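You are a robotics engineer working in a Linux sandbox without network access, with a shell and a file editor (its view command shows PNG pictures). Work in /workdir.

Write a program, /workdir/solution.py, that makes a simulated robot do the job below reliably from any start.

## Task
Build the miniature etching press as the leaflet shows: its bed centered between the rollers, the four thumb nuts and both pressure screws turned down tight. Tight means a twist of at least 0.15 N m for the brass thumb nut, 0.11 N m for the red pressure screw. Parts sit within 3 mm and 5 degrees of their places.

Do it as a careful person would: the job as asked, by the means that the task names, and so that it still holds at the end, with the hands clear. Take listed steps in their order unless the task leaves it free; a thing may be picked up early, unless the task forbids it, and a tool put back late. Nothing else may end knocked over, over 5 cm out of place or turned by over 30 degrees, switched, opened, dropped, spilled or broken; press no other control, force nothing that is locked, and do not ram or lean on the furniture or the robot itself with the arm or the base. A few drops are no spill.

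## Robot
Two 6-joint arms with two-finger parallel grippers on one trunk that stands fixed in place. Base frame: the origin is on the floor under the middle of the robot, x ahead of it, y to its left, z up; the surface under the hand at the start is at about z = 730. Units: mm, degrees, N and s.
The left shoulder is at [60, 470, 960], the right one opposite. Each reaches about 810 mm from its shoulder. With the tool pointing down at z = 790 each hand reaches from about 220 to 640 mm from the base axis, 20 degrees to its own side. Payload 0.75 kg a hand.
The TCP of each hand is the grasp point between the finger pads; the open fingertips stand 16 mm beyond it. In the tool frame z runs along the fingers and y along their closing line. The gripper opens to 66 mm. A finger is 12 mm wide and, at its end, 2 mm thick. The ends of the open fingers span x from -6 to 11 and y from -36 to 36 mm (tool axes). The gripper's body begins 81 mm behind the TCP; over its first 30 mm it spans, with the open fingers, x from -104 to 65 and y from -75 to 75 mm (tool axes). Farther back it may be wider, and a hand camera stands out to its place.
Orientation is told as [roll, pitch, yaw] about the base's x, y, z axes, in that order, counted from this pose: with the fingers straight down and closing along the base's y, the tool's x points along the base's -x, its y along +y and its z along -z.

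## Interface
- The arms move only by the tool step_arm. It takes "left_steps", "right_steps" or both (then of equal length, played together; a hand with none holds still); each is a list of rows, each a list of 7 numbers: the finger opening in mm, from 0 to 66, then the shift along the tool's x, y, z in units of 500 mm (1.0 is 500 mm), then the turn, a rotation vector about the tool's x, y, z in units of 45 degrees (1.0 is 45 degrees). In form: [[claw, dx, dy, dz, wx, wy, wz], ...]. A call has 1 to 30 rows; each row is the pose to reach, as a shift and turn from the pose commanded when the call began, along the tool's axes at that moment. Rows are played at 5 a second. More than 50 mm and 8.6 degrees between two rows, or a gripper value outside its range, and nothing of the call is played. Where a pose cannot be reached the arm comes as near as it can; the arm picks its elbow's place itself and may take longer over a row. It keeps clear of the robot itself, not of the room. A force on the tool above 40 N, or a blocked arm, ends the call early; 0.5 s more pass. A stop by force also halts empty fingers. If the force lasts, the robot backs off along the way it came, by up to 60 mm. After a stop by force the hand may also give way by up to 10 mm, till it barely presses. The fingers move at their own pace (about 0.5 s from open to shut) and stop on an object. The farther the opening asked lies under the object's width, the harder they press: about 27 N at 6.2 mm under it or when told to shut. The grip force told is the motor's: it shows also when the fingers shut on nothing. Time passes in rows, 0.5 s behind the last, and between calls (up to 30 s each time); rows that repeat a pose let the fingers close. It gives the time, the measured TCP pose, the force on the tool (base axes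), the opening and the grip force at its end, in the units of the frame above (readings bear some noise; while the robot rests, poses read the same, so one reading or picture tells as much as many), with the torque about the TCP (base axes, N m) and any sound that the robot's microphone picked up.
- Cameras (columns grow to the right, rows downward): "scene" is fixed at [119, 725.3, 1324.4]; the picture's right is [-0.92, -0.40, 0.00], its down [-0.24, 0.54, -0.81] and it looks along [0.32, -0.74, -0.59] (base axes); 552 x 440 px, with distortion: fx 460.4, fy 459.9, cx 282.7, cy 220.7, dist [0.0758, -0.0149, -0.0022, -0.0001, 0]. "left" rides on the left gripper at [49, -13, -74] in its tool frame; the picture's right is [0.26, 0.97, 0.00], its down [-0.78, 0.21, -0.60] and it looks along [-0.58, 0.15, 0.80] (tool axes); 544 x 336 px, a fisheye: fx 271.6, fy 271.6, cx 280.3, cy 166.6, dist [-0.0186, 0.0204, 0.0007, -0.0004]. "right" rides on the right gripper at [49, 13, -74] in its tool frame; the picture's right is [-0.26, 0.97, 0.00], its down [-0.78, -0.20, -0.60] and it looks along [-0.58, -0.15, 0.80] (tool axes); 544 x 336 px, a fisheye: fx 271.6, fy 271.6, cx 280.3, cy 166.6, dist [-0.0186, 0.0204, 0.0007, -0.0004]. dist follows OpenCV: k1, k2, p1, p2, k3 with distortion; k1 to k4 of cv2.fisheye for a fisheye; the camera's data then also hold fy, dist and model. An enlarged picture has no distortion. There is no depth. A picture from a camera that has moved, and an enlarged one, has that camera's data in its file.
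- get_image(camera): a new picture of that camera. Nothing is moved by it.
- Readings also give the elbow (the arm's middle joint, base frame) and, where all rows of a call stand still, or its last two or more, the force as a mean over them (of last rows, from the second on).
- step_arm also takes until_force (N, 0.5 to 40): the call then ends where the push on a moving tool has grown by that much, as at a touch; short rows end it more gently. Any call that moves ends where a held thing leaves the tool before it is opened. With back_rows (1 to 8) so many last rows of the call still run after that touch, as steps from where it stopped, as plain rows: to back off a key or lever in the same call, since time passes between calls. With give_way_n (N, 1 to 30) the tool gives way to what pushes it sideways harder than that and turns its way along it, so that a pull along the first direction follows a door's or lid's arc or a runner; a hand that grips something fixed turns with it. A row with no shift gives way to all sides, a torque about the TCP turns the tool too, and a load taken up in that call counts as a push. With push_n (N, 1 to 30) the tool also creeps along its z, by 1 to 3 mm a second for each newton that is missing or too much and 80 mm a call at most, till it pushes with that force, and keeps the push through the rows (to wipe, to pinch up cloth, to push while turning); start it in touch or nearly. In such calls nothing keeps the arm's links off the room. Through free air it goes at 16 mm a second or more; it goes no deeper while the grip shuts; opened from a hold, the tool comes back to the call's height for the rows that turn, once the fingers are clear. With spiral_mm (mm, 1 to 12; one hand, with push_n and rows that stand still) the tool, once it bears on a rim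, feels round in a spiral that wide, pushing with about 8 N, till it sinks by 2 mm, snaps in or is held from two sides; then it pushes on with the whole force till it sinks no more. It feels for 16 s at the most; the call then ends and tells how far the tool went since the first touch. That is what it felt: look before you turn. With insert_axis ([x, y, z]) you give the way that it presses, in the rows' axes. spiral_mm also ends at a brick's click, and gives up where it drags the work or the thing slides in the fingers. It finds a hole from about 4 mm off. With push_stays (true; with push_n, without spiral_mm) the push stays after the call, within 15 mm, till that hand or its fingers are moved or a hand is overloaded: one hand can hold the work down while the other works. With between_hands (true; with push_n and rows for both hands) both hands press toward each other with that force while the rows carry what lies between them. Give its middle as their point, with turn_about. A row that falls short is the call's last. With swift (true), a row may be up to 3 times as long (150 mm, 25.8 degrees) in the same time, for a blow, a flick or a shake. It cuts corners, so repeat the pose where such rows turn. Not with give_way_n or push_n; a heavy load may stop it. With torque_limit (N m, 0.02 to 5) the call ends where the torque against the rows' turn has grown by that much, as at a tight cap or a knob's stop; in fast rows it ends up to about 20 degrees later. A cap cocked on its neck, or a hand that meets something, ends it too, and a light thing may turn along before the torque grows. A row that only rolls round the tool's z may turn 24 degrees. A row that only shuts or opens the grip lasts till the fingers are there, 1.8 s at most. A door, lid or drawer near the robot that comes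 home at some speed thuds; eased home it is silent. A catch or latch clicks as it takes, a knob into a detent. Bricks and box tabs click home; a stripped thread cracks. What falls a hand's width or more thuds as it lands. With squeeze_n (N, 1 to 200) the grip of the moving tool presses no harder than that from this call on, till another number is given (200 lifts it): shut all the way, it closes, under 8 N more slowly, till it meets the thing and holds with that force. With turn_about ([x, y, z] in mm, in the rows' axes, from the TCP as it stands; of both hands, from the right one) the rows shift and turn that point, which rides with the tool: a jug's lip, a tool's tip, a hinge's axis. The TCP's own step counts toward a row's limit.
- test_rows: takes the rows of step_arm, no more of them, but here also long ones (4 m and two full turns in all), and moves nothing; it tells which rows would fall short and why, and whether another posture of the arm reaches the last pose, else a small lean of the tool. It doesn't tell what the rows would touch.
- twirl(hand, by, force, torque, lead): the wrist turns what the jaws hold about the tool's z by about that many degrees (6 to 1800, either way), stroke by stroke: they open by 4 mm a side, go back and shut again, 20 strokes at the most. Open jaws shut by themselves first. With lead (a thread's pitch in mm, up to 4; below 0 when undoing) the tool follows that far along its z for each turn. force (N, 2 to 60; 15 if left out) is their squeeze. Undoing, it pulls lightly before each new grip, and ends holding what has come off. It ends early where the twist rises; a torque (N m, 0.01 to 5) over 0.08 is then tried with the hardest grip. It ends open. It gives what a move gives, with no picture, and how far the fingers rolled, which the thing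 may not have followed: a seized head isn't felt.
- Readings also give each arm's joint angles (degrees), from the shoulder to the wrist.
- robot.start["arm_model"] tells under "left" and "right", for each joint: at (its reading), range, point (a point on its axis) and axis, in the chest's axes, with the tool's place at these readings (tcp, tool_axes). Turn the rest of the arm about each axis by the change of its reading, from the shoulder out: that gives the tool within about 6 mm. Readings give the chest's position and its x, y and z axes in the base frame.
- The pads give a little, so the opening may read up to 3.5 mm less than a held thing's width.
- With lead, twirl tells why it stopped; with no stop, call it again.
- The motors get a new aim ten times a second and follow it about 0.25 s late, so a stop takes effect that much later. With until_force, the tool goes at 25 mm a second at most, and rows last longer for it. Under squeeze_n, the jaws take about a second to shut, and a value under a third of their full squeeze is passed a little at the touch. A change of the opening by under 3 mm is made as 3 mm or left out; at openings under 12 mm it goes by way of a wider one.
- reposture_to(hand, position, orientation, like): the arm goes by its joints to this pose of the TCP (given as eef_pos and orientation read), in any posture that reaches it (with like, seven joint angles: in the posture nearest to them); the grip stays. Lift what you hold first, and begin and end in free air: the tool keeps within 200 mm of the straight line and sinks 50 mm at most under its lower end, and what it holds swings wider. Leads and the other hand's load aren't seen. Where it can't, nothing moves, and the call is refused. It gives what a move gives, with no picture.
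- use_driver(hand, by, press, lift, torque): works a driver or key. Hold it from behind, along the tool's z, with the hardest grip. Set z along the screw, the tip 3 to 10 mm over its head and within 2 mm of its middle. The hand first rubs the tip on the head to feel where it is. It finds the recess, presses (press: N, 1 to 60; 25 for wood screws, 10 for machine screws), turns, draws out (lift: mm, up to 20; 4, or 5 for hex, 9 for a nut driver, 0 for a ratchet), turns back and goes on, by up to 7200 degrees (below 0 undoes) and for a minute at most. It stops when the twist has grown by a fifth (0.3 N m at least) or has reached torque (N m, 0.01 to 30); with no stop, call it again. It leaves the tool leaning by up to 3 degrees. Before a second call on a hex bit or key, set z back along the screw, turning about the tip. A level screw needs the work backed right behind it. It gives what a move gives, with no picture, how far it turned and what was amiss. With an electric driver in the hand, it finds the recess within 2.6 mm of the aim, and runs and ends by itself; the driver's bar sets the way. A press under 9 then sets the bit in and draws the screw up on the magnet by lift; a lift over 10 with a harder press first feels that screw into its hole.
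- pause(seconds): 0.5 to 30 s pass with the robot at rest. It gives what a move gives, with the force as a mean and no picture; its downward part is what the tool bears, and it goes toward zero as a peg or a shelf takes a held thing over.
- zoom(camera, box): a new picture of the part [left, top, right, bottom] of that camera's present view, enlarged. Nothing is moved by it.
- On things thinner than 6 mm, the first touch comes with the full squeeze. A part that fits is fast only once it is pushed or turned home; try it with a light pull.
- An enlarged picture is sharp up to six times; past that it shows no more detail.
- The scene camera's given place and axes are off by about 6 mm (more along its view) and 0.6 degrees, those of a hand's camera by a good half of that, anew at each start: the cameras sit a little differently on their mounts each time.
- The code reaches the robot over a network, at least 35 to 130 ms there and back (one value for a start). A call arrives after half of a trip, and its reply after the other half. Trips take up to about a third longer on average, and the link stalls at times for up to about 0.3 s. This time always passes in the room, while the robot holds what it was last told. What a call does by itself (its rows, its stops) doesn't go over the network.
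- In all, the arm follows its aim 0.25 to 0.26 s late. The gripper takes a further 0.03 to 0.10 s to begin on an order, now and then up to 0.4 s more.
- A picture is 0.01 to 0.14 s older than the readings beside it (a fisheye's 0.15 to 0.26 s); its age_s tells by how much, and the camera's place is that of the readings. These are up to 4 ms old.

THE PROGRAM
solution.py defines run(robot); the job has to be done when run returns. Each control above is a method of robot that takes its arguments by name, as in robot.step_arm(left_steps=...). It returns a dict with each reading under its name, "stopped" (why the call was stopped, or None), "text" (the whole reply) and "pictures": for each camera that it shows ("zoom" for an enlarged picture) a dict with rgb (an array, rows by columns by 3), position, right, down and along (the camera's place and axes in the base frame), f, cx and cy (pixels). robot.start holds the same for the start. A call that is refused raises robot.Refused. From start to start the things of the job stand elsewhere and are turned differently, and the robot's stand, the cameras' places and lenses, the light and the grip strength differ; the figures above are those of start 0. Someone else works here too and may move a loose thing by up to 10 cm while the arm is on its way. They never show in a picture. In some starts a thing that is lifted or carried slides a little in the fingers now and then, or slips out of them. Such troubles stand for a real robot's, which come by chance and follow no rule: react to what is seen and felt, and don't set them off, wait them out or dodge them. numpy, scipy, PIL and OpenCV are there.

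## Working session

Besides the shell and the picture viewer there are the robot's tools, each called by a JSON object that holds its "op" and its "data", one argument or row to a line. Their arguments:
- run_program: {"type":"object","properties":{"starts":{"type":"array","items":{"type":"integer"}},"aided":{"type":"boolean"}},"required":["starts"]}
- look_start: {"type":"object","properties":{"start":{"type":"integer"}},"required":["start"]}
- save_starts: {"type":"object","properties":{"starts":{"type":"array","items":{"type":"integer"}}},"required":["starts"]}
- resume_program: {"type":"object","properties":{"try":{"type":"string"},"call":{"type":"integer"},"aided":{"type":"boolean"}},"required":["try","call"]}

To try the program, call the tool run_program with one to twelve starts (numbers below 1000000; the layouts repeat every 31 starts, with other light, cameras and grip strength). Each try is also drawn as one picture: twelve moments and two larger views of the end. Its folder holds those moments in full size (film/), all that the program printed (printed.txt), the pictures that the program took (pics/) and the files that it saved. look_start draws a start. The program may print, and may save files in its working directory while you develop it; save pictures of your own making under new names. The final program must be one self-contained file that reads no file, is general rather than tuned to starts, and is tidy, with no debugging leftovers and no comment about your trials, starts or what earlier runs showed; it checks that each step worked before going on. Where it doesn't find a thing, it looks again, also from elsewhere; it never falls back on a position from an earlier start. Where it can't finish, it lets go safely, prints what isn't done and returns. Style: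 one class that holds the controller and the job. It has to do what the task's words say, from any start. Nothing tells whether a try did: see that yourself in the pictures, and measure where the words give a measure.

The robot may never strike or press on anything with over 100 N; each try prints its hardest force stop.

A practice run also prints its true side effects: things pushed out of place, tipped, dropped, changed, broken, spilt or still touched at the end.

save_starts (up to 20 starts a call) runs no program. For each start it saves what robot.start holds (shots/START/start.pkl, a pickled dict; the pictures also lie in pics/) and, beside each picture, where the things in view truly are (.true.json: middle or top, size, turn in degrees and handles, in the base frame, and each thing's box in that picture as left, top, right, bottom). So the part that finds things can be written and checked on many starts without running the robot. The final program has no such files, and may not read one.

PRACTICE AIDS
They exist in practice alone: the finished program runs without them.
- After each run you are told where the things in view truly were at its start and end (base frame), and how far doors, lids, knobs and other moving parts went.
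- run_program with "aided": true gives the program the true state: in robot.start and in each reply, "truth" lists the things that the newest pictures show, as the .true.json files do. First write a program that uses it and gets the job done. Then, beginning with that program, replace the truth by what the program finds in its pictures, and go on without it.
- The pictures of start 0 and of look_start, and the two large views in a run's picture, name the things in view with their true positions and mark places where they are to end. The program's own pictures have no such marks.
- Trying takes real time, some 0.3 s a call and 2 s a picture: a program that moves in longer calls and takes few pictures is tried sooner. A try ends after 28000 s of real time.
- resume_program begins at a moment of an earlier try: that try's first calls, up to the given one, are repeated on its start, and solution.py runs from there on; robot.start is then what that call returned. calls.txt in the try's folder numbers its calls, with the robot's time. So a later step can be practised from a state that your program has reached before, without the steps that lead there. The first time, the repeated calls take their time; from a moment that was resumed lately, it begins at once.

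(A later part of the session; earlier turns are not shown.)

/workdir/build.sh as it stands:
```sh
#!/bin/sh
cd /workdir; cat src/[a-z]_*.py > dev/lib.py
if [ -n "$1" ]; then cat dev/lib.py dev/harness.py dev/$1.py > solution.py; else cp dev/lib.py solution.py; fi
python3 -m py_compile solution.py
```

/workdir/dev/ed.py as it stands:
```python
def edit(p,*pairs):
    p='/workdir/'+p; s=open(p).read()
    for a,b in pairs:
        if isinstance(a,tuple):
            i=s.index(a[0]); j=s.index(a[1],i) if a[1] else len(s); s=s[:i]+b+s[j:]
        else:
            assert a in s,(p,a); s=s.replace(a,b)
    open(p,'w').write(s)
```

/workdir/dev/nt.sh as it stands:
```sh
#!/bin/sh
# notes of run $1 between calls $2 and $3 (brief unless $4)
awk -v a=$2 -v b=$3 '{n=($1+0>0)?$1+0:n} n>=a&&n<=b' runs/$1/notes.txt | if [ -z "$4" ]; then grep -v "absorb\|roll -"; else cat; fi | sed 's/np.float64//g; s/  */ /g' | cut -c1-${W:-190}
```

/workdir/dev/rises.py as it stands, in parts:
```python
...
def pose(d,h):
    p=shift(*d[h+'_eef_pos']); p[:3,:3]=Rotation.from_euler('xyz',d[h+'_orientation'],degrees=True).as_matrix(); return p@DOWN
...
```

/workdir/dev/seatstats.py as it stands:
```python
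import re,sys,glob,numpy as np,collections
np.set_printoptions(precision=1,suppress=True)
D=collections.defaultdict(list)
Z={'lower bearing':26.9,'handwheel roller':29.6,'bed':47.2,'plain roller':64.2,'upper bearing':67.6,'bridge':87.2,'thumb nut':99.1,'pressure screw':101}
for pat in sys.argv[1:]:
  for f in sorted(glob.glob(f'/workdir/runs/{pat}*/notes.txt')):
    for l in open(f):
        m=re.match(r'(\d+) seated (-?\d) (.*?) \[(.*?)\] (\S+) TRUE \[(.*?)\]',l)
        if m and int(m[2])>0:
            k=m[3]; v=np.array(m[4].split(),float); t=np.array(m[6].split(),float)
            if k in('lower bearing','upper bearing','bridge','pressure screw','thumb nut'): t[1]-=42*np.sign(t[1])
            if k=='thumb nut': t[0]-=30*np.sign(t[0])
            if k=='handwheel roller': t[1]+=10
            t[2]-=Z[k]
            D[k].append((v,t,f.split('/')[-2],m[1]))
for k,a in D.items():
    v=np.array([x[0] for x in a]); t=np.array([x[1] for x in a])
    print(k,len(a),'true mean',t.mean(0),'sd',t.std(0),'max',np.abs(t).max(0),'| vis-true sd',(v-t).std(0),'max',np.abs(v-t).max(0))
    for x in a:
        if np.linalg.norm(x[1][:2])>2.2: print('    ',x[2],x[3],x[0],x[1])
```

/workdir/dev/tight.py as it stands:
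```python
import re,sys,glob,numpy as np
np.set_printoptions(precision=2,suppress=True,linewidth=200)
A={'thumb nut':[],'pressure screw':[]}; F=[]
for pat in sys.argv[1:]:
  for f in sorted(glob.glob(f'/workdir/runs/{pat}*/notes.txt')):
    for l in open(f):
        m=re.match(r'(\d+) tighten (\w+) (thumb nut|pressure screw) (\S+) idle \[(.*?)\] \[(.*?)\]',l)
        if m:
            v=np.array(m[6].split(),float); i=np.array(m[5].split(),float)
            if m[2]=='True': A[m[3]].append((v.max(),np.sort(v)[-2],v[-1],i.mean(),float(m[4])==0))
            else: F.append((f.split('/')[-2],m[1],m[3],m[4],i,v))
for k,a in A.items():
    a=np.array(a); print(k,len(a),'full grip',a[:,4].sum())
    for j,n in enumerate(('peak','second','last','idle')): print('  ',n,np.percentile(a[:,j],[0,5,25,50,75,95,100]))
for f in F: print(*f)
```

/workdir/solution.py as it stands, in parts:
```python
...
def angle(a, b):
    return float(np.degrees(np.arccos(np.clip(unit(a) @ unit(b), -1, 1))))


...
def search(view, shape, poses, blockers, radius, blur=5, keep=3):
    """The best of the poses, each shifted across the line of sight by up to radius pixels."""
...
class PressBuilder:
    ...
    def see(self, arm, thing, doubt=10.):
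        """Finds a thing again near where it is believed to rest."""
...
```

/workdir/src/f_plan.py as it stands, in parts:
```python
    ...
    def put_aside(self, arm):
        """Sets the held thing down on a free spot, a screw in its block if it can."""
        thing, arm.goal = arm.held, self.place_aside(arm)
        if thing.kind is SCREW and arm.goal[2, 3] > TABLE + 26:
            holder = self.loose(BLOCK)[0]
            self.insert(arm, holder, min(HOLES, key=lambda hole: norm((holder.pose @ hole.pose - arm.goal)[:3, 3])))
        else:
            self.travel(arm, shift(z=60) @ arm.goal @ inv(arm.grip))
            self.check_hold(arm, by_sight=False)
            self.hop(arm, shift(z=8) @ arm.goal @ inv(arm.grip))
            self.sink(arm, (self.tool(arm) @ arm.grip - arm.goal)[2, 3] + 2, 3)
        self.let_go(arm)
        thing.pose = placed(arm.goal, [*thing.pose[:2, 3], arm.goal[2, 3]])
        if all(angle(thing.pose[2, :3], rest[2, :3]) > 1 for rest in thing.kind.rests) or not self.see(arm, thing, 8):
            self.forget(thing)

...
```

View /workdir/runs/046_start98/film.png

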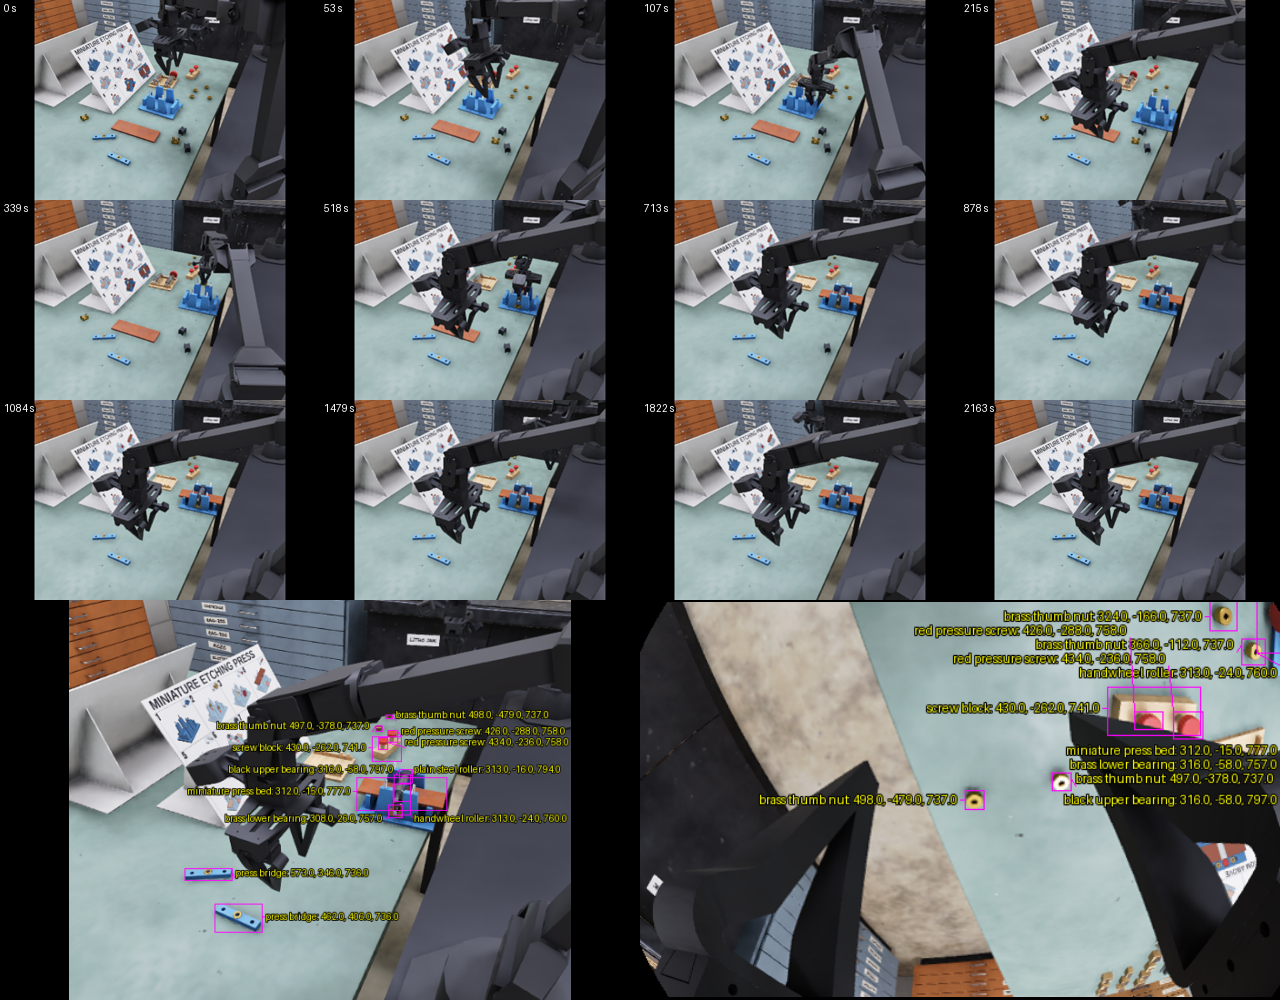

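```bash
cd /workdir; W=150 dev/nt.sh 046_start102 915 1075 | cut -c1-150 | head -120
```

```text
915 see_seated True s0.63 pressure screw [ 0.19 -42.23 103.92] tilt 1.3
916 roll 299 op 21 () 0.08 t 1413 tip [ 0.29 -43.85 111.47] left 2 F [0.9, 1.2, 1.1] Mz 0.16 w 24.7 20.3 
918 see_seated True s0.62 pressure screw [ -0.11 -41.9 103. ] tilt 1.1
919 roll 299 op 21 () 0.08 t 1423 tip [ 0.09 -42.3 110.79] left 1 F [0.9, 2.9, 0.2] Mz 0.08 w 24.5 20.1 
921 see_seated True s0.65 pressure screw [ 0.39 -42.07 102.71] tilt 1.2
922 roll 299 op 21 () 0.08 t 1431 tip [ 1.83 -41.62 110.88] left 107 F [0.1, 0.6, 0.0] Mz -0.31 w 24.7 25.2 stopped in row 10 (right hand): the torque
924 see_seated True s0.61 pressure screw [ 0.44 -41.91 101.96] tilt 1.0
925 roll 6 op 39 (4,) t 1435 tip [ 2.56 -42.51 110.99] left 295 F [1.7, 0.8, 0.1] Mz 0.08 w 38.6 0.1 
926 roll 6 op 39 (4,) t 1436 tip [ 2.09 -41.98 110.95] left 289 F [-0.7, -0.5, -0.5] Mz 0.17 w 38.6 0.0 
927 roll 6 op 39 (4,) t 1437 tip [ 2.52 -41.19 110.77] left 283 F [2.0, 1.8, -0.4] Mz 0.1 w 38.6 0.1 
928 roll 6 op 21 (4,) t 1439 tip [ 2.3 -41.96 110.82] left 277 F [0.2, -1.6, -0.6] Mz 0.31 w 24.5 19.7 
929 roll 6 op 21 (4,) t 1440 tip [ 2.2 -42.05 110.82] left 272 F [1.6, 1.2, 1.2] Mz 0.26 w 24.5 20.3 
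930 roll 6 op 21 (4,) t 1442 tip [ 2.78 -42.44 110.98] left 265 F [-0.7, -1.8, 0.7] Mz 0.33 w 24.5 19.8 
931 tighten True pressure screw 21.1 idle [0.08 0.17 0.1 ] [0.19 0.14 0.21]
932 rise 40 [-1.04 -0.16 45.98]
933 see frame s0.88 n139 t1.00 b0.00 [-1.91 -0.55 -0.99 0.73 0.21 -0.55]
934 see_seated True s0.64 pressure screw [ 1.36 -41.53 103.01] tilt 1.4
934 seated 1 pressure screw [1.36 0.47 2.01] 1.4 TRUE [ -0.6 -41.1 100. ]
934 ==== MARK screw_on pressure screw t 1444.9
937 see pressure screw s0.65 n180 t0.67 b0.06 [-8.52 1.6 2.39 -0.68 0.06 0.02]
938 see roller rest s0.78 n376 t0.98 b0.02 [ 1.05 -0.36 5.83 1.95 3.01 -0.59]
938 JUMP right roller rest score 0.78 chi 15.8 inn [ 1.02 0.75 5.83 1.94 3.02 -0.08] [-2.4 0.88 -1.86 4.2 1.09 -1.42] 
939 see screw block s0.98 n219 t1.00 b0.00 [-2.16 -0.62 -0.12 1.33 0.58 -0.39]
939 !!!! FAILED RuntimeError('the pressure screw is out of reach') t 1450.7 ['screw_on', 'fetch', 'relay']
942 rise 6 [-0.31 -0.38 8.09]
942 -- take right pressure screw [ 515.3 -174.11 737.5 ] cost 42.0 tilt 17 t 1455.6
945 see pressure screw s0.72 n176 t0.71 b0.14 [ 1.66 2. 0.49 -1.04 0.41 0.12]
947 hop err [-1.9 1.1 -3.32] [0.07 0.07 0.36] droop [ 0.22 0.52 0.91 -0.03 -0.05 0.43]
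948 see pressure screw s0.69 n203 t0.89 b0.06 [-1.53 0.09 -1.55 -0.82 -0.2 -0.06]
949 hop err [1.27 0.99 1.65] [ 0.37 -0.35 -0.04] droop [ 0.25 0.39 0.94 -0.07 -0.26 0.47]
950 see pressure screw s0.69 n219 t0.82 b0.11 [ 0.16 -0.14 -0.04 -0.79 -0.04 -0.01]
951 hop err [-0.44 0.63 -0.85] [-0.15 0.09 -0.27] droop [ 0.29 0.53 0.78 -0.03 -0.15 0.34]
952 see pressure screw s0.69 n214 t0.84 b0.09 [-0.08 0.14 0.17 -0.78 0.04 0.01]
954 sink 9.9 short 0.1 moved [ 1.14 0.54 -9.79] F [-3.3, -1.6, 1.9]
956 rise 40 [ 0.36 0.08 40.46]
957 held pressure s0.73 n171 change [ 1.05 1.39 0.3 0.09 -0.22 -20. ] pos [ 3.87 -16.7 24.53] w 9.9
957 -- aside pressure screw
961 held pressure s0.74 n172 change [-0.08 -0.1 0.05 -0.14 -0.21 0.01] pos [ 3.95 -16.65 24.42] w 9.9
962 hop err [-1.03 1.2 -1.03] [ 0.12 0.18 -0.17] droop [ 0.27 0.47 0.64 -0.12 0.18 0.15]
965 sink 9.0 short 2.2 moved [ 0.91 -0.18 -6.82] F [-7.7, 0.1, 13.1]
969 rise 40 [ 1.64 0.32 41.17]
969 let go pressure screw [0.1 0.1 0. ] [ 1.5 0.1 -0.2] [0. 0. 0.] [ 1.7 -0.3 40.4]
969 put at [ 400. -460. 737.5]
969 !!!! FAILED RuntimeError('no pressure screw can be found') t 1494.3 ['screw_on', 'fetch']
972 rise 98 [ 0.8 0.38 98.73]
975 see frame s0.74 n317 t0.81 b0.00 [-4.71 -6.84 -3.01 0.36 0.32 7.76]
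981 id +pressure s0.66 n292 b0.05 i0.95 t0.76 w0.95 [ 395.3 -458.28 737.5 ]
981 -- take right pressure screw [ 395.3 -458.28 737.5 ] cost 9.5 tilt 26 t 1509.7
984 see pressure screw s0.74 n181 t0.86 b0.03 [ 6.93 2.98 -7.28 -0.1 -1.5 -0.45]
986 hop err [-1.8 3.64 -1.05] [-0.67 0.21 -0.32] droop [ 0.38 0.48 0.43 0.71 0.07 -0.62]
987 see pressure screw s0.59 n243 t0.93 b0.00 [-0.21 -0.12 -3.35 -0.18 0.19 0.06]
988 hop err [-0.51 -1.67 1. ] [ 0.25 -0.2 0.09] droop [ 0.29 0.34 0.61 0.12 0.18 -0.07]
989 see pressure screw s0.63 n246 t0.92 b0.00 [ 0.62 -0.57 -0.26 0.31 -0.31 -0.09]
990 hop err [0.54 0.53 0.57] [-0.29 -0.3 -0.1 ] droop [ 0.22 0.25 0.67 -0.48 -0.02 0.37]
991 see pressure screw s0.60 n246 t0.91 b0.00 [-0.18 0.38 0.38 0.03 0.41 0.13]
993 sink 20.8 short -0.0 moved [ -0.34 -0.51 -20.86] F [-5.0, -0.9, 4.5]
995 rise 40 [ 3.15 0.41 40.81]
996 held pressure s0.58 n254 change [-1. 0.15 -0.92 -0.25 1.83 0.09] pos [-10.47 -0.15 21.15] w 24.5
996 -- aside pressure screw
1000 held pressure s0.61 n253 change [ 0.18 0.08 -0.45 -0.23 -0.27 0.07] pos [-10.71 -0.23 21.57] w 24.5
1001 hop err [-3.17 2.92 -0.23] [-0.4 0.08 -0.49] droop [ 0.38 0.22 0.85 0.08 0.31 -0.14]
1004 sink 9.7 short 1.0 moved [ 3.06 -0.46 -8.72] F [-9.6, -0.8, 11.7]
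1008 rise 40 [ 1.92 0.4 41.11]
1008 let go pressure screw [0.1 0.1 0. ] [-0.6 0.3 -0.4] [0.2 0.1 0.2] [ 2.1 -1.1 41.1]
1008 put at [ 460. -460. 737.5]
1008 !!!! FAILED RuntimeError('no pressure screw can be found') t 1549.3 ['screw_on', 'fetch']
1011 rise 113 [ -1.03 1.56 112.94]
1015 id +pressure s0.67 n306 b0.09 i0.96 t0.73 w1.00 [ 452.35 -449.66 737.5 ]
1015 -- take right pressure screw [ 452.35 -449.66 737.5 ] cost 8.5 tilt 26 t 1557.6
1018 see pressure screw s0.73 n182 t0.85 b0.04 [ 6.2 0.54 -5.53 -0.36 -1.29 -0.39]
1020 hop err [-3.41 3.04 -0.42] [-0.46 0.15 -0.65] droop [ 0.39 0.22 0.83 0.46 0.32 -0.68]
1021 see pressure screw s0.59 n241 t0.94 b0.00 [ 0.44 -1.07 -1.92 -0.4 0.01 -6.43]
1022 hop err [ 0.44 0.48 -0.3 ] [-0.12 -0.07 0.36] droop [ 0.39 0.27 0.8 0.39 0.23 -0.39]
1023 see pressure screw s0.60 n246 t0.92 b0.01 [ 0.13 0.17 0.19 -0.41 0.58 0.17]
1026 sink 20.0 short -0.2 moved [ 0.43 -0.56 -20.18] F [-4.5, 0.8, 4.7]
1028 rise 40 [ 2.49 0.14 41.45]
1029 held pressure s0.60 n254 change [-1.03 0.29 -0.93 -0.17 0.72 0.06] pos [-9.73 -0.29 21.44] w 24.5
1029 -- aside pressure screw
1029 -- insert right pressure screw [-26. 0. 28.] t 1578.0
1033 held pressure s0.60 n253 change [-0.08 0.02 0.14 0.37 0.17 -0.12] pos [-9.66 -0.31 21.29] w 24.5
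1034 see screw block s0.98 n120 t1.00 b0.00 [ 0.84 -2.31 -1.58 0.34 -0.33 1.01]
1035 hop err [-3.31 2.01 -3.38] [ 0.41 -0.26 0.78] droop [ 0.38 0.44 1.04 -0.25 0.05 0.56]
1036 held pressure s0.58 n251 change [ 0.15 0.13 -0.07 0.37 -0.37 -0.12] pos [-9.62 -0.44 21.45] w 24.5
1037 see screw block s0.99 n141 t1.00 b0.00 [ 0.06 -0.13 -0.13 0.25 -0.36 -0.01]
1038 hop err [ 0.78 0.05 -0.38] [-0.16 -0.09 -0.06] droop [ 0.37 0.46 0.99 -0.24 -0.03 0.53]
1040 sink 6.6 short 3.6 moved [ 0.56 -0.37 -2.99] F [-13.0, -2.5, 10.7]
1041 rise 6 [ 2.55 -0.25 8.11]
1042 hop err [ 0.39 -0.34 0.02] [-0.12 0. -0.2 ] droop [ 0.34 0.46 1. -0.21 -0.06 0.41]
1043 held pressure s0.59 n260 change [-0.32 -0.15 0.32 -0.18 0.6 0.06] pos [-9.58 -0.29 21. ] w 24.5
1044 see screw block s0.98 n133 t1.00 b0.00 [-0.17 0.23 0.24 0.17 -0.32 -0.07]
1046 sink 7.2 short 3.9 moved [ 0.86 0.02 -3.29] F [-13.1, -3.1, 9.8]
1047 rise 6 [ 1.73 -0.29 7.18]
1048 hop err [ 0.37 -0.05 -0.13] [-0.26 -0.08 -0.16] droop [ 0.32 0.4 1.11 -0.17 -0.21 0.28]
1049 sink 6.9 short -0.1 moved [-0.14 -0.38 -6.98] F [-11.2, -1.8, 3.7]
1050 sink 10.9 short 0.5 moved [ 0.1 -0.28 -10.42] F [-8.6, -0.8, 2.5]
1050 inserted [ 0.47 -0.7 1.43 -0.03 -0.34 0. ]
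1054 rise 40 [ 4.53 0.04 43.51]
1054 let go pressure screw [ 0.6 -0.5 -0.8] [ 1.9 0.2 -0.6] [-0.9 -0.3 0.5] [ 5.1 0.9 43. ]
1055 see pressure screw s0.68 n213 t0.93 b0.00 [-0.14 -1.27 0.11 -0.74 0.76 0.19]
1055 put at [ 500.32 -260.61 758. ]
1055 -- take right pressure screw [ 505.51 -261.47 758. ] cost 0.3 tilt 0 t 1614.0
1059 see pressure screw s0.78 n149 t1.00 b0.00 [-1.7 0.39 -1.39 0.38 0.12 -3.44]
1061 hop err [0.64 2.75 0.62] [-0.1 -0.55 -0.02] droop [0.24 0.4 0.35 0.05 0.09 0.19]
1062 see pressure screw s0.62 n213 t0.95 b0.00 [ 0.02 -1.1 0.22 0.63 -0.03 -0.03]
1063 hop err [ 0.74 1.33 -0.38] [-0.08 -0.15 0.02] droop [0.29 0.5 0.22 0.09 0.03 0.23]
1064 see pressure screw s0.62 n213 t0.97 b0.00 [-0.06 -0.29 -0.17 0.64 -0.4 -0. ]
1066 sink 11.8 short -0.8 moved [ -0.48 -0.54 -12.6 ] F [0.4, 0.0, 3.4]
1068 rise 40 [-0. 0.01 40.38]
1069 held pressure s0.60 n284 change [-0.09 -0.38 -0.69 -0.66 0.25 0. ] pos [ 1.09 -0.38 28.6 ] w 24.3
1069 -- insert right pressure screw [ 0. 42. 101.] t 1632.5
1073 held pressure s0.61 n281 change [-0.01 -0.11 -0.02 -0.05 0.08 0. ] pos [ 1.1 -0.49 28.62] w 24.3
1074 see frame s0.78 n225 t0.97 b0.00 [ 5.63 1.77 -4.07 -1.74 -0.17 0.19]
1075 hop err [-1.65 3.14 -0.3 ] [-0.35 0.46 0.06] droop [ 0.32 0.5 0.35 -0.06 -0.03 0.38]
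```

```bash
cd /workdir; python3 - <<'E'
exec(open('dev/ed.py').read())
edit('src/f_plan.py',("""        if all(angle(thing.pose[2, :3], rest[2, :3]) > 1 for rest in thing.kind.rests) or not self.see(arm, thing, 8):
""","""        steady = any(angle(thing.pose[2, :3], (rest @ turn)[2, :3]) < 1 for rest, turn in product(thing.kind.rests, thing.kind.alike))
        if not (steady and self.see(arm, thing, 8)):
"""))
E
./build.sh; python3 -m pyflakes solution.py 2>/dev/null || python3 - <<'E'
import ast,re
src=open('/workdir/solution.py').read()
t=ast.parse(src)
names=[n.name for n in ast.walk(t) if isinstance(n,(ast.FunctionDef,ast.ClassDef))]
for n in t.body:
    if isinstance(n,ast.Assign):
        names+=[x.id for tg in n.targets for x in ast.walk(tg) if isinstance(x,ast.Name)]
    if isinstance(n,(ast.Import,ast.ImportFrom)): names+=[a.asname or a.name for a in n.names]
for n in names:
    if len(re.findall(r'\b'+n+r'\b',src))<2: print('unused',n)
print(len(src.splitlines()),'lines; max width',max(map(len,src.splitlines())))
print([l for l in src.splitlines() if re.search(r'print\(|open\(|truth|pickle|imwrite',l)])
E
python3 dev/seatstats.py 046; python3 dev/tight.py 046
```

```text
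unused run
unused __init__
1874 lines; max width 154
["            print('Stopped: %s. Not done: %s.' % (error, '; '.join(step[0] for step in steps)))", "                print('The %s hand is not clear: %s.' % (arm.name, error))"]
lower bearing 24 true mean [ 0.3 -0.  -0.6] sd [0.4 0.6 0.5] max [1.2 1.  0.9] | vis-true sd [0.5 0.7 1. ] max [1.9 1.2 2. ]
handwheel roller 12 true mean [ 0.2  0.5 -0.3] sd [0.6 0.9 0.5] max [1.2 1.9 0.6] | vis-true sd [0.6 0.7 0.9] max [1.3 1.8 2. ]
bed 23 true mean [-0.   0.1 -0.9] sd [0.7 0.7 0.5] max [1.1 1.1 1.2] | vis-true sd [0.5 0.4 0.8] max [1.4 0.9 1.6]
plain roller 24 true mean [-0.6  0.3 -1. ] sd [1.3 0.5 0.7] max [2.1 1.1 2.2] | vis-true sd [0.6 0.7 1.8] max [1.9 1.2 4.5]
     046_start96 456 [-1.2  0.9  0.2] [-2.1  0.8 -1.2]
     046_start98 478 [ 1.5 -0.4 -0.5] [ 2.1  0.8 -0.2]
upper bearing 23 true mean [-0.3 -0.  -1.3] sd [0.5 0.4 0.5] max [1.3 1.2 1.6] | vis-true sd [0.8 0.4 0.8] max [2.2 0.8 2.2]
bridge 22 true mean [-0.8 -0.3  0.1] sd [0.9 0.7 0.5] max [2.3 1.3 0.8] | vis-true sd [0.7 0.6 0.7] max [1.6 1.2 1.4]
     046_start109 486 [-1.   0.4  0.1] [-2.3  0.  -0.2]
thumb nut 44 true mean [-0.8 -0.  -1.2] sd [0.6 0.4 0.8] max [2.  0.7 2.1] | vis-true sd [0.7 0.6 1.2] max [2.3 1.6 4.4]
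pressure screw 22 true mean [-0.7 -0.1 -0.7] sd [0.7 0.7 0.4] max [2.1 1.2 1. ] | vis-true sd [0.7 1.  1.1] max [2.  2.3 4.5]
     046_start96 1125 [-0.4 -0.9  2. ] [-2.1 -1.1 -1. ]
thumb nut 44 full grip 44.0
   peak [0.22 0.24 0.27 0.29 0.33 0.38 0.43]
   second [0.2  0.22 0.23 0.26 0.3  0.33 0.36]
   last [-0.08  0.01  0.23  0.26  0.29  0.35  0.42]
   idle [0.05 0.06 0.07 0.09 0.1  0.12 0.15]
pressure screw 22 full grip 0.0
   peak [0.18 0.2  0.21 0.23 0.26 0.29 0.32]
   second [0.15 0.15 0.18 0.2  0.22 0.25 0.26]
   last [0.08 0.13 0.18 0.2  0.25 0.27 0.28]
   idle [0.06 0.06 0.08 0.1  0.11 0.12 0.13]
046_start108 950 thumb nut 0 [0.13 0.15 0.07] [ 0.15  0.07 -0.04  0.17  0.21  0.13 -0.02  0.08]
```

{"op": "run_program", "data": {
  "starts": [20,21,22,23]
}}

```text
start 20: the program ran to its end; ended at 1587 s after 1074 calls; force stops 0; side effects: none; picture: runs/047_start20/film.png
truly, at the start (base frame, mm): handwheel roller middle [504.0, -91.0, 755.0], turned -104.0 degrees; miniature press bed middle [389.0, 250.0, 734.0], turned -100.0 degrees; plain steel roller middle [572.0, -98.0, 755.0], turned -104.0 degrees; brass lower bearing middle [340.0, 374.0, 739.0], turned 38.0 degrees; black upper bearing middle [564.0, 381.0, 741.0], turned -131.0 degrees; press bridge middle [442.0, 409.0, 736.0], turned -95.0 degrees; brass lower bearing middle [574.0, 241.0, 739.0], turned 172.0 degrees; black upper bearing middle [630.0, 189.0, 741.0], turned 61.0 degrees; press bridge middle [453.0, 355.0, 736.0], turned -99.0 degrees; brass thumb nut middle [418.0, -99.0, 737.0], turned 178.0 degrees; brass thumb nut middle [375.0, -17.0, 737.0], turned -77.0 degrees; red pressure screw middle [546.0, -211.0, 739.0], turned 171.0 degrees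; brass thumb nut middle [311.0, -92.0, 737.0], turned 50.0 degrees; brass thumb nut middle [379.0, -139.0, 737.0], turned -57.0 degrees; red pressure screw middle [504.0, -316.0, 758.0], turned -100.0 degrees; miniature press frame middle [465.0, 80.0, 782.0], turned -90.0 degrees
truly, at the end (base frame, mm): handwheel roller middle [284.0, -17.0, 759.0], turned -83.0 degrees; miniature press bed middle [281.0, -7.0, 776.0], turned 97.0 degrees; plain steel roller middle [282.0, -7.0, 793.0], turned -83.0 degrees; brass lower bearing middle [278.0, 35.0, 756.0], turned 97.0 degrees; black upper bearing middle [287.0, -48.0, 796.0], turned -83.0 degrees; press bridge middle [278.0, 35.0, 817.0], turned -84.0 degrees; black upper bearing middle [278.0, 35.0, 796.0], turned 97.0 degrees; press bridge middle [286.0, -48.0, 817.0], turned -83.0 degrees; brass thumb nut middle [307.0, 39.0, 828.0], turned -15.0 degrees; brass thumb nut middle [317.0, -45.0, 828.0], turned -22.0 degrees; red pressure screw middle [278.0, 35.0, 830.0], turned 91.0 degrees; brass thumb nut middle [257.0, -52.0, 827.0], turned 0.0 degrees; brass thumb nut middle [248.0, 32.0, 827.0], turned -145.0 degrees; red pressure screw middle [286.0, -48.0, 830.0], turned -20.0 degrees; screw block middle [509.0, -291.0, 741.0], turned -100.0 degrees

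start 21: the program ran to its end; ended at 1023 s after 866 calls; force stops 0; side effects: none; picture: runs/047_start21/film.png
truly, at the start (base frame, mm): handwheel roller middle [445.0, -156.0, 755.0], turned -90.0 degrees; miniature press bed middle [426.0, 219.0, 734.0], turned -105.0 degrees; plain steel roller middle [513.0, -146.0, 755.0], turned -90.0 degrees; brass lower bearing middle [415.0, -54.0, 739.0], turned -78.0 degrees; black upper bearing middle [530.0, 437.0, 741.0], turned -170.0 degrees; press bridge middle [273.0, 245.0, 736.0], turned -40.0 degrees; brass lower bearing middle [563.0, 346.0, 739.0], turned -170.0 degrees; black upper bearing middle [471.0, 441.0, 741.0], turned -6.0 degrees; press bridge middle [430.0, 351.0, 736.0], turned -166.0 degrees; brass thumb nut middle [255.0, -25.0, 737.0], turned 99.0 degrees; brass thumb nut middle [249.0, -90.0, 737.0], turned -60.0 degrees; red pressure screw middle [389.0, -205.0, 739.0], turned -48.0 degrees; brass thumb nut middle [308.0, -144.0, 737.0], turned -56.0 degrees; brass thumb nut middle [243.0, -141.0, 737.0], turned -42.0 degrees; red pressure screw middle [488.0, -319.0, 758.0], turned -80.0 degrees; miniature press frame middle [415.0, 80.0, 782.0], turned -90.0 degrees
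truly, at the end (base frame, mm): handwheel roller middle [316.0, -25.0, 760.0], turned -84.0 degrees; miniature press bed middle [316.0, -16.0, 777.0], turned -84.0 degrees; plain steel roller middle [315.0, -14.0, 794.0], turned -84.0 degrees; brass lower bearing middle [320.0, -57.0, 757.0], turned -84.0 degrees; black upper bearing middle [320.0, -57.0, 797.0], turned 96.0 degrees; press bridge middle [489.0, 82.0, 738.0], turned -172.0 degrees; brass lower bearing middle [310.0, 27.0, 757.0], turned 96.0 degrees; black upper bearing middle [311.0, 27.0, 797.0], turned -84.0 degrees; press bridge middle [319.0, -57.0, 818.0], turned -83.0 degrees; brass thumb nut middle [409.0, -462.0, 737.0], turned -75.0 degrees; brass thumb nut middle [407.0, -319.0, 737.0], turned 175.0 degrees; red pressure screw middle [389.0, -205.0, 739.0], turned -48.0 degrees; brass thumb nut middle [308.0, -144.0, 737.0], turned -56.0 degrees; brass thumb nut middle [243.0, -141.0, 737.0], turned -42.0 degrees; red pressure screw middle [488.0, -319.0, 758.0], turned -80.0 degrees; screw block middle [484.0, -294.0, 741.0], turned -80.0 degrees
Stopped: the bridge is out of reach. Not done: put in the bridge; check the bed; turn down a thumb nut; turn down a thumb nut; turn down a thumb nut; turn down a thumb nut; turn down a pressure screw; turn down a pressure screw.

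start 22: the program ran to its end; ended at 487 s after 431 calls; force stops 0; side effects: none; picture: runs/047_start22/film.png
truly, at the start (base frame, mm): handwheel roller middle [373.0, -98.0, 755.0], turned -79.0 degrees; miniature press bed middle [401.0, 193.0, 734.0], turned -90.0 degrees; plain steel roller middle [438.0, -74.0, 755.0], turned -79.0 degrees; brass lower bearing middle [553.0, 251.0, 739.0], turned 65.0 degrees; black upper bearing middle [258.0, 264.0, 741.0], turned -133.0 degrees; press bridge middle [290.0, 355.0, 736.0], turned -60.0 degrees; brass lower bearing middle [538.0, 53.0, 739.0], turned 3.0 degrees; black upper bearing middle [502.0, 384.0, 741.0], turned 148.0 degrees; press bridge middle [420.0, 383.0, 736.0], turned 56.0 degrees; brass thumb nut middle [234.0, 71.0, 737.0], turned -95.0 degrees; brass thumb nut middle [291.0, -47.0, 737.0], turned 3.0 degrees; red pressure screw middle [479.0, -230.0, 758.0], turned -58.0 degrees; brass thumb nut middle [221.0, -41.0, 737.0], turned -92.0 degrees; brass thumb nut middle [283.0, -252.0, 737.0], turned -71.0 degrees; red pressure screw middle [507.0, -274.0, 758.0], turned -58.0 degrees; miniature press frame middle [415.0, 80.0, 782.0], turned -90.0 degrees
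truly, at the end (base frame, mm): handwheel roller middle [373.0, -98.0, 755.0], turned -79.0 degrees; miniature press bed middle [401.0, 193.0, 734.0], turned -90.0 degrees; plain steel roller middle [438.0, -74.0, 755.0], turned -79.0 degrees; brass lower bearing middle [553.0, 251.0, 739.0], turned 65.0 degrees; black upper bearing middle [258.0, 264.0, 741.0], turned -133.0 degrees; press bridge middle [290.0, 355.0, 736.0], turned -60.0 degrees; brass lower bearing middle [538.0, 53.0, 739.0], turned 3.0 degrees; black upper bearing middle [502.0, 384.0, 741.0], turned 148.0 degrees; press bridge middle [420.0, 383.0, 736.0], turned 56.0 degrees; brass thumb nut middle [478.0, -384.0, 737.0], turned 116.0 degrees; brass thumb nut middle [291.0, -47.0, 737.0], turned 3.0 degrees; red pressure screw middle [479.0, -230.0, 758.0], turned -58.0 degrees; brass thumb nut middle [497.0, -464.0, 737.0], turned 110.0 degrees; brass thumb nut middle [283.0, -252.0, 737.0], turned -71.0 degrees; red pressure screw middle [507.0, -274.0, 758.0], turned -58.0 degrees; screw block middle [493.0, -252.0, 741.0], turned -58.0 degrees
Stopped: the frame is out of reach. Not done: bring the frame into reach; put in the lower bearing; put in the lower bearing; put in the handwheel roller; put in the bed; put in the plain roller; put in the upper bearing; check the plain roller; put in the upper bearing; put in the bridge; put in the bridge; check the bed; turn down a thumb nut; turn down a thumb nut; turn down a thumb nut; turn down a thumb nut; turn down a pressure screw; turn down a pressure screw.

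start 23: the program ran to its end; ended at 1729 s after 1165 calls; force stops 0; side effects: none; picture: runs/047_start23/film.png
truly, at the start (base frame, mm): handwheel roller middle [505.0, -46.0, 755.0], turned -77.0 degrees; miniature press bed middle [534.0, 290.0, 734.0], turned -81.0 degrees; plain steel roller middle [569.0, -21.0, 755.0], turned -77.0 degrees; brass lower bearing middle [462.0, 373.0, 739.0], turned -161.0 degrees; black upper bearing middle [624.0, 136.0, 741.0], turned 136.0 degrees; press bridge middle [346.0, 423.0, 736.0], turned -144.0 degrees; brass lower bearing middle [623.0, 209.0, 739.0], turned 102.0 degrees; black upper bearing middle [300.0, 351.0, 741.0], turned 80.0 degrees; press bridge middle [539.0, 416.0, 736.0], turned -160.0 degrees; brass thumb nut middle [383.0, -19.0, 737.0], turned 126.0 degrees; brass thumb nut middle [320.0, -2.0, 737.0], turned -40.0 degrees; red pressure screw middle [487.0, -213.0, 758.0], turned -52.0 degrees; brass thumb nut middle [343.0, -63.0, 737.0], turned -58.0 degrees; brass thumb nut middle [266.0, -82.0, 737.0], turned -99.0 degrees; red pressure screw middle [518.0, -254.0, 758.0], turned -52.0 degrees; miniature press frame middle [465.0, 130.0, 782.0], turned -90.0 degrees
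truly, at the end (base frame, mm): handwheel roller middle [309.0, -25.0, 760.0], turned -85.0 degrees; miniature press bed middle [308.0, -16.0, 777.0], turned -85.0 degrees; plain steel roller middle [307.0, -15.0, 794.0], turned -85.0 degrees; brass lower bearing middle [304.0, 27.0, 757.0], turned -85.0 degrees; black upper bearing middle [304.0, 26.0, 797.0], turned 95.0 degrees; press bridge middle [304.0, 26.0, 818.0], turned -85.0 degrees; black upper bearing middle [312.0, -57.0, 797.0], turned -85.0 degrees; press bridge middle [312.0, -57.0, 818.0], turned 94.0 degrees; brass thumb nut middle [341.0, -55.0, 829.0], turned -178.0 degrees; brass thumb nut middle [281.0, -60.0, 829.0], turned -41.0 degrees; red pressure screw middle [304.0, 26.0, 831.0], turned -163.0 degrees; brass thumb nut middle [334.0, 29.0, 829.0], turned 92.0 degrees; brass thumb nut middle [274.0, 24.0, 829.0], turned 158.0 degrees; red pressure screw middle [312.0, -57.0, 831.0], turned 14.0 degrees; screw block middle [503.0, -233.0, 741.0], turned -53.0 degrees
```

```bash
cd /workdir; ls runs/047_start21 runs/047_start22; ls runs/047_start21/pics | wc -l; cat dev/harness.py | head -150
```

```text
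runs/047_start21:
calls.txt
film
film.png
pics
printed.txt
solution.py

runs/047_start22:
calls.txt
film
film.png
pics
printed.txt
solution.py
574


# ================================================================ DEV
import pickle, time
np.set_printoptions(precision=2, suppress=True, linewidth=220)
_polish = polish
def polish(view, *a):
    global LAST
    LAST = view, _polish(view, *a); return LAST[1]
class Dev(PressBuilder):
    def __init__(s, robot, path=None):
        if path: s.robot = robot; s.reading = robot.start; s.restore('/workdir/runs/%s.pkl' % path)
        else: super().__init__(robot); s.log = []; s.n = 0
        s.rec('start', {}, robot.start)
    def rec(s, name, kw, r):
        d = {k: v for k, v in r.items() if k != 'pictures'}
        d['pics'] = {c: {**{k: v for k, v in p.items() if k != 'rgb'}, 'png': cv2.imencode('.png', np.ascontiguousarray(p['rgb'][:, :, ::-1]))[1]} for c, p in (r.get('pictures') or {}).items()}
        s.log.append((s.n, name, kw, d, dict(belief=s.belief.copy(), arms={a.name: dict(eye=a.eye, command=a.command, droop=a.droop.copy(), grip=a.grip) for a in s.arms})))
    def call(s, control, **kw):
        t = time.time(); r = super().call(control, **kw); s.n += 1; s.rec(control, kw, r); s.log[-1][3]['real'] = time.time() - t
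        if r.get('truth') is not None:
            tr = r['truth']; s.truth = {'all': sum(tr.values(), []) if isinstance(tr, dict) else tr}
        if r.get('stopped') and 'torque_limit' not in kw: print(s.n, 'STOP', control, r['stopped']); s.note(s.n, 'STOP', r['stopped'])
        for l in r['text'].split('\n'):
            if re.search('sound|heard|thud|crack|click', l): s.note(s.n, 'SOUND', l)
        return r
    def save(s): pickle.dump(s.log, open('log.pkl', 'wb'))
    def show(s, a, tag=''):
        L = s.reading; h = a.name
        print(s.n, tag, 't', L['t'], 'tool', s.tool(a)[:3, 3], 'dq', s.read_joints(a) - inverse(a.side, a.command), 'F', L[h + '_ft_force'], 'w', L[h + '_gripper_width'], L[h + '_gripper_force'])
    def draw(s, view, items, text=''):
        im = (255 * (view.rgb / 255.) ** .75).astype(np.uint8)
        for k, (shape, pose, bl) in enumerate(items):
            p, _, _ = visible(view, shape, pose, bl, 4)
            if len(p):
                for u in project(view, apply(pose, p)): cv2.circle(im, (int(u[0] * 16), int(u[1] * 16)), 12, [(255, 0, 0), (255, 255, 0), (255, 0, 255)][k % 3], -1, cv2.LINE_AA, 4)
        cv2.putText(im, text, (4, 20), 0, .65, (0, 0, 0), 4); cv2.putText(im, text, (4, 20), 0, .65, (255, 255, 0), 1)
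        cv2.imwrite('v%04d.jpg' % s.n, im[:, :, ::-1])
    def identify(s, arm, patch, kinds):
        s.tried = []; n = len(s.things); super().identify(arm, patch, kinds); res = [r for r in s.tried if hasattr(r[0], 'inside')]; s.tried = None
        if res:
            found, thing, view = max(res, key=lambda r: (any(r[1] is t for t in s.things), r[0].good * r[0].score * r[0].inside))
            t = '%s%s s%.2f n%d b%.2f i%.2f t%.2f w%.2f' % ('+' if s.knows(thing) else '-', thing.kind.name[:9], found.score, len(found.points), found.bare, found.inside, found.tint, found.whole)
            s.note(s.n, 'id', t, thing.pose[:3, 3]); s.draw(view, [(thing.shape, found.pose, s.blockers(arm, thing))], t)
    def absorb(s, arm, found, thing):
        old = s.camera(arm) @ found.pose
        c = super().absorb(arm, found, thing)
        s.note(s.n, 'absorb' if c < 14 else 'JUMP', arm.name, thing.kind.name, 'score %.2f chi %.1f' % (found.score, c), 'inn', untwist(inv(thing.pose) @ old), s.belief[arm.slots], s.belief[12:] if thing is s.frame else '')
        s.log[-1][4].setdefault('fits', []).append((arm.name, thing.kind.name, found.pose, found.information, found.score, s.read_joints(arm)))
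        return c
    def note(s, *a):
        with open('notes.txt', 'a') as f: print(*a, file=f)
    def see_held(s, arm, *a):
        old = arm.grip; r = super().see_held(arm, *a); view, found = LAST
        t = 'held %s s%.2f n%d' % (arm.held.kind.name[:9], found.score, len(found.points))
        s.note(s.n, t, 'change', untwist(inv(old) @ arm.eye @ found.pose), 'pos', (arm.eye @ found.pose)[:3, 3], 'w', s.width(arm))
        s.draw(view, [(arm.held.kind.shape, found.pose, s.blockers(arm, arm.held))], t); return r
    def recognise(s, arm, view, thing, poses, doubt, tilt=2.):
        f = super().recognise(arm, view, thing, poses, doubt, tilt)
        if getattr(s, 'tried', None) is not None: s.tried.append((f, thing, view))
        if f.score and (thing.host or any(thing is t for t in s.things)):
            t = '%s s%.2f n%d t%.2f b%.2f' % (thing.kind.name, f.score, len(f.points), f.tint, f.bare)
            if (f.good or s.knows(thing)) and (getattr(s, 'drawn', (0, 0))[0] != s.n or f.score > s.drawn[1]): s.drawn = s.n, f.score; s.draw(view, [(thing.shape, f.pose, s.blockers(arm, thing))], t)
            if thing.host is not s.frame: s.note(s.n, 'see' if f.good else 'NOT SEEN', t, untwist(inv(poses[0]) @ s.camera(arm) @ f.pose))
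        return f
    def juts_out(s, *a):
        r = super().juts_out(*a)
        if r: s.note(s.n, 'JUTS OUT', a[2].kind.name)
        return r
    def hop(s, arm, pose, *a, **k):
        super().hop(arm, pose, *a, **k)
        s.note(s.n, 'hop err', (s.tool(arm) - pose)[:3, 3], untwist(inv(pose) @ s.tool(arm))[3:], 'droop', arm.droop)
    def sink(s, arm, depth, *a):
        p = s.tool(arm); r = super().sink(arm, depth, *a)
        s.note(s.n, 'sink %.1f short %.1f' % (depth, r), 'moved', (s.tool(arm) - p)[:3, 3], 'F', s.reading[arm.name + '_ft_force']); return r
    def take(s, plan):
        s.note(s.n, '-- take', plan.arm.name, plan.thing.kind.name, plan.thing.pose[:3, 3], 'cost %.1f' % plan.cost, 'tilt %.0f' % angle(-(plan.thing.pose @ plan.tool)[:3, 2], UP), 't', s.reading['t']); super().take(plan)
    def put_aside(s, arm):
        s.note(s.n, '-- aside', arm.held.kind.name); super().put_aside(arm); s.note(s.n, 'put at', arm.goal[:3, 3])
    def move_frame(s, way):
        s.note(s.n, '-- move frame', way); super().move_frame(way); s.note(s.n, 'frame at', s.belief[12:])
    def insert(s, arm, host, seat):
        s.note(s.n, '-- insert', arm.name, seat.kind.name, seat.pose[:3, 3], 't', s.reading['t']); super().insert(arm, host, seat); s.note(s.n, 'inserted', s.miss(arm, host, seat))
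    def failed(s, error):
        import traceback
        s.note(s.n, '!!!! FAILED', repr(error), 't', s.reading['t'], [f.name for f in traceback.extract_tb(error.__traceback__)][1:]); print(s.n, 'once more:', error); return error
    def persist(s, step, *a, **k):
        def watched(*b):
            try: return step(*b)
            except (RuntimeError, ValueError, s.robot.Refused) as e: s.failed(e); raise
        r = super().persist(watched, *a, **k); s.mark(step.__name__ + ' ' + (a[0].kind.name if a and hasattr(a[0], 'kind') else '')); return r
    def roll(s, arm, deg, *a, **k):
        r = super().roll(arm, deg, *a, **k); R = s.reading; h = arm.name
        s.note(s.n, 'roll %.0f op %.0f' % (deg, arm.opening), a, k.get('torque_limit', ''), 't %.0f' % R['t'], 'tip', apply(inv(s.frame.pose) @ s.tool(arm), [0, 0, 16]), 'left %.0f' % s.roll_left(arm), 'F', R[h + '_ft_force'], 'Mz', R[h + '_moment'][2], 'w', R[h + '_gripper_width'], R[h + '_gripper_force'], R['stopped'] or '')
        return r
    def rise(s, arm, h):
        p = s.tool(arm); super().rise(arm, h); out = unit([*wrist(arm.side, p)[:2], 0]); d = (s.tool(arm) - p)[:3, 3]
        s.note(s.n, 'rise %.0f' % h, np.array([d @ out, d @ np.cross(UP, out), d[2]]))
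    def see_seated(s, arm, thing, doubt, *a):
        r = super().see_seated(arm, thing, doubt, *a)
        if thing.host is s.frame: s.note(s.n, 'see_seated', r, 's%.2f' % (s.drawn[1] if getattr(s, 'drawn', (0,))[0] == s.n else 0), thing.kind.name, thing.seat[:3, 3], 'tilt %.1f' % angle(thing.seat[:3, 2], UP))
        return r
    def verdict(s, arm, thing, seat, turns):
        r = super().verdict(arm, thing, seat, turns)
        s.note(s.n, 'seated', r, seat.kind.name, (thing.seat - seat.pose)[:3, 3], '%.1f' % difference(seat.kind, thing.seat, seat.pose)[1], 'TRUE', s.truth_of(thing)); return r
    def truth_of(s, thing):
        T = getattr(s, 'truth', {}); fr = [t for t in T.get('all', []) if 'frame' in t['name']]
        if not fr: return ''
        F = shift(*fr[0]['centre'][:2], TABLE) @ rot('z', fr[0]['yaw'] + 90); word = thing.kind.name.split()[0] if thing.kind.name.split()[0] not in ('thumb', 'pressure') else thing.kind.name.split()[1]
        c = [apply(inv(F), t['centre']) for t in T['all'] if word in t['name'] and 'block' not in t['name']]
        return min(c, key=lambda p: norm(p - thing.seat[:3, 3])).round(1) if c else ''
    def slide(s, thing, seat):
        s.note(s.n, '-- slide', thing.kind.name, (thing.seat - seat.pose)[:3, 3]); return super().slide(thing, seat)
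    def press_home(s, thing):
        s.note(s.n, '-- press', thing.kind.name, thing.seat[:3, 3]); return super().press_home(thing)
    def let_go(s, arm):
        k = arm.held.kind.name; p = s.tool(arm); n = s.n; super().let_go(arm); h = arm.name + '_eef_pos'; P = [np.array(e[3][h]) for e in s.log[-5:] if h in e[3]]
        s.note(s.n, 'let go', k, *np.diff(P, axis=0))
    def tighten(s, arm, kind, opening):
        s.tw = []; r = super().tighten(arm, kind, opening)
        s.note(s.n, 'tighten', r, kind.name, opening, 'idle', np.array(s.tw[:3]), np.array(s.tw[3:]) - np.mean(s.tw[:3])); return r
    def twist_by(s, arm, degrees):
        r = super().twist_by(arm, degrees); s.tw.append(r); return r
    def mark(s, name):
        state = {k: v for k, v in s.__dict__.items() if k not in ('robot', 'log', 'reading')}
        class Pk(pickle.Pickler):
            def persistent_id(self, o): return IDS.get(id(o))
        with open('state_%d.pkl' % s.n, 'wb') as f: Pk(f).dump(state)
        s.note(s.n, '==== MARK', name, 't', s.reading['t'])
    def restore(s, path):
        class Un(pickle.Unpickler):
            def persistent_load(self, k): return NAMED[k]
        s.__dict__.update(Un(open(path, 'rb')).load()); s.log = []
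NAMED = {k.name: k for k in KINDS}; NAMED.update({'seat%d' % i: t for i, t in enumerate(LAID + SCREWED + HOLES)}); IDS = {id(v): k for k, v in NAMED.items()}
```

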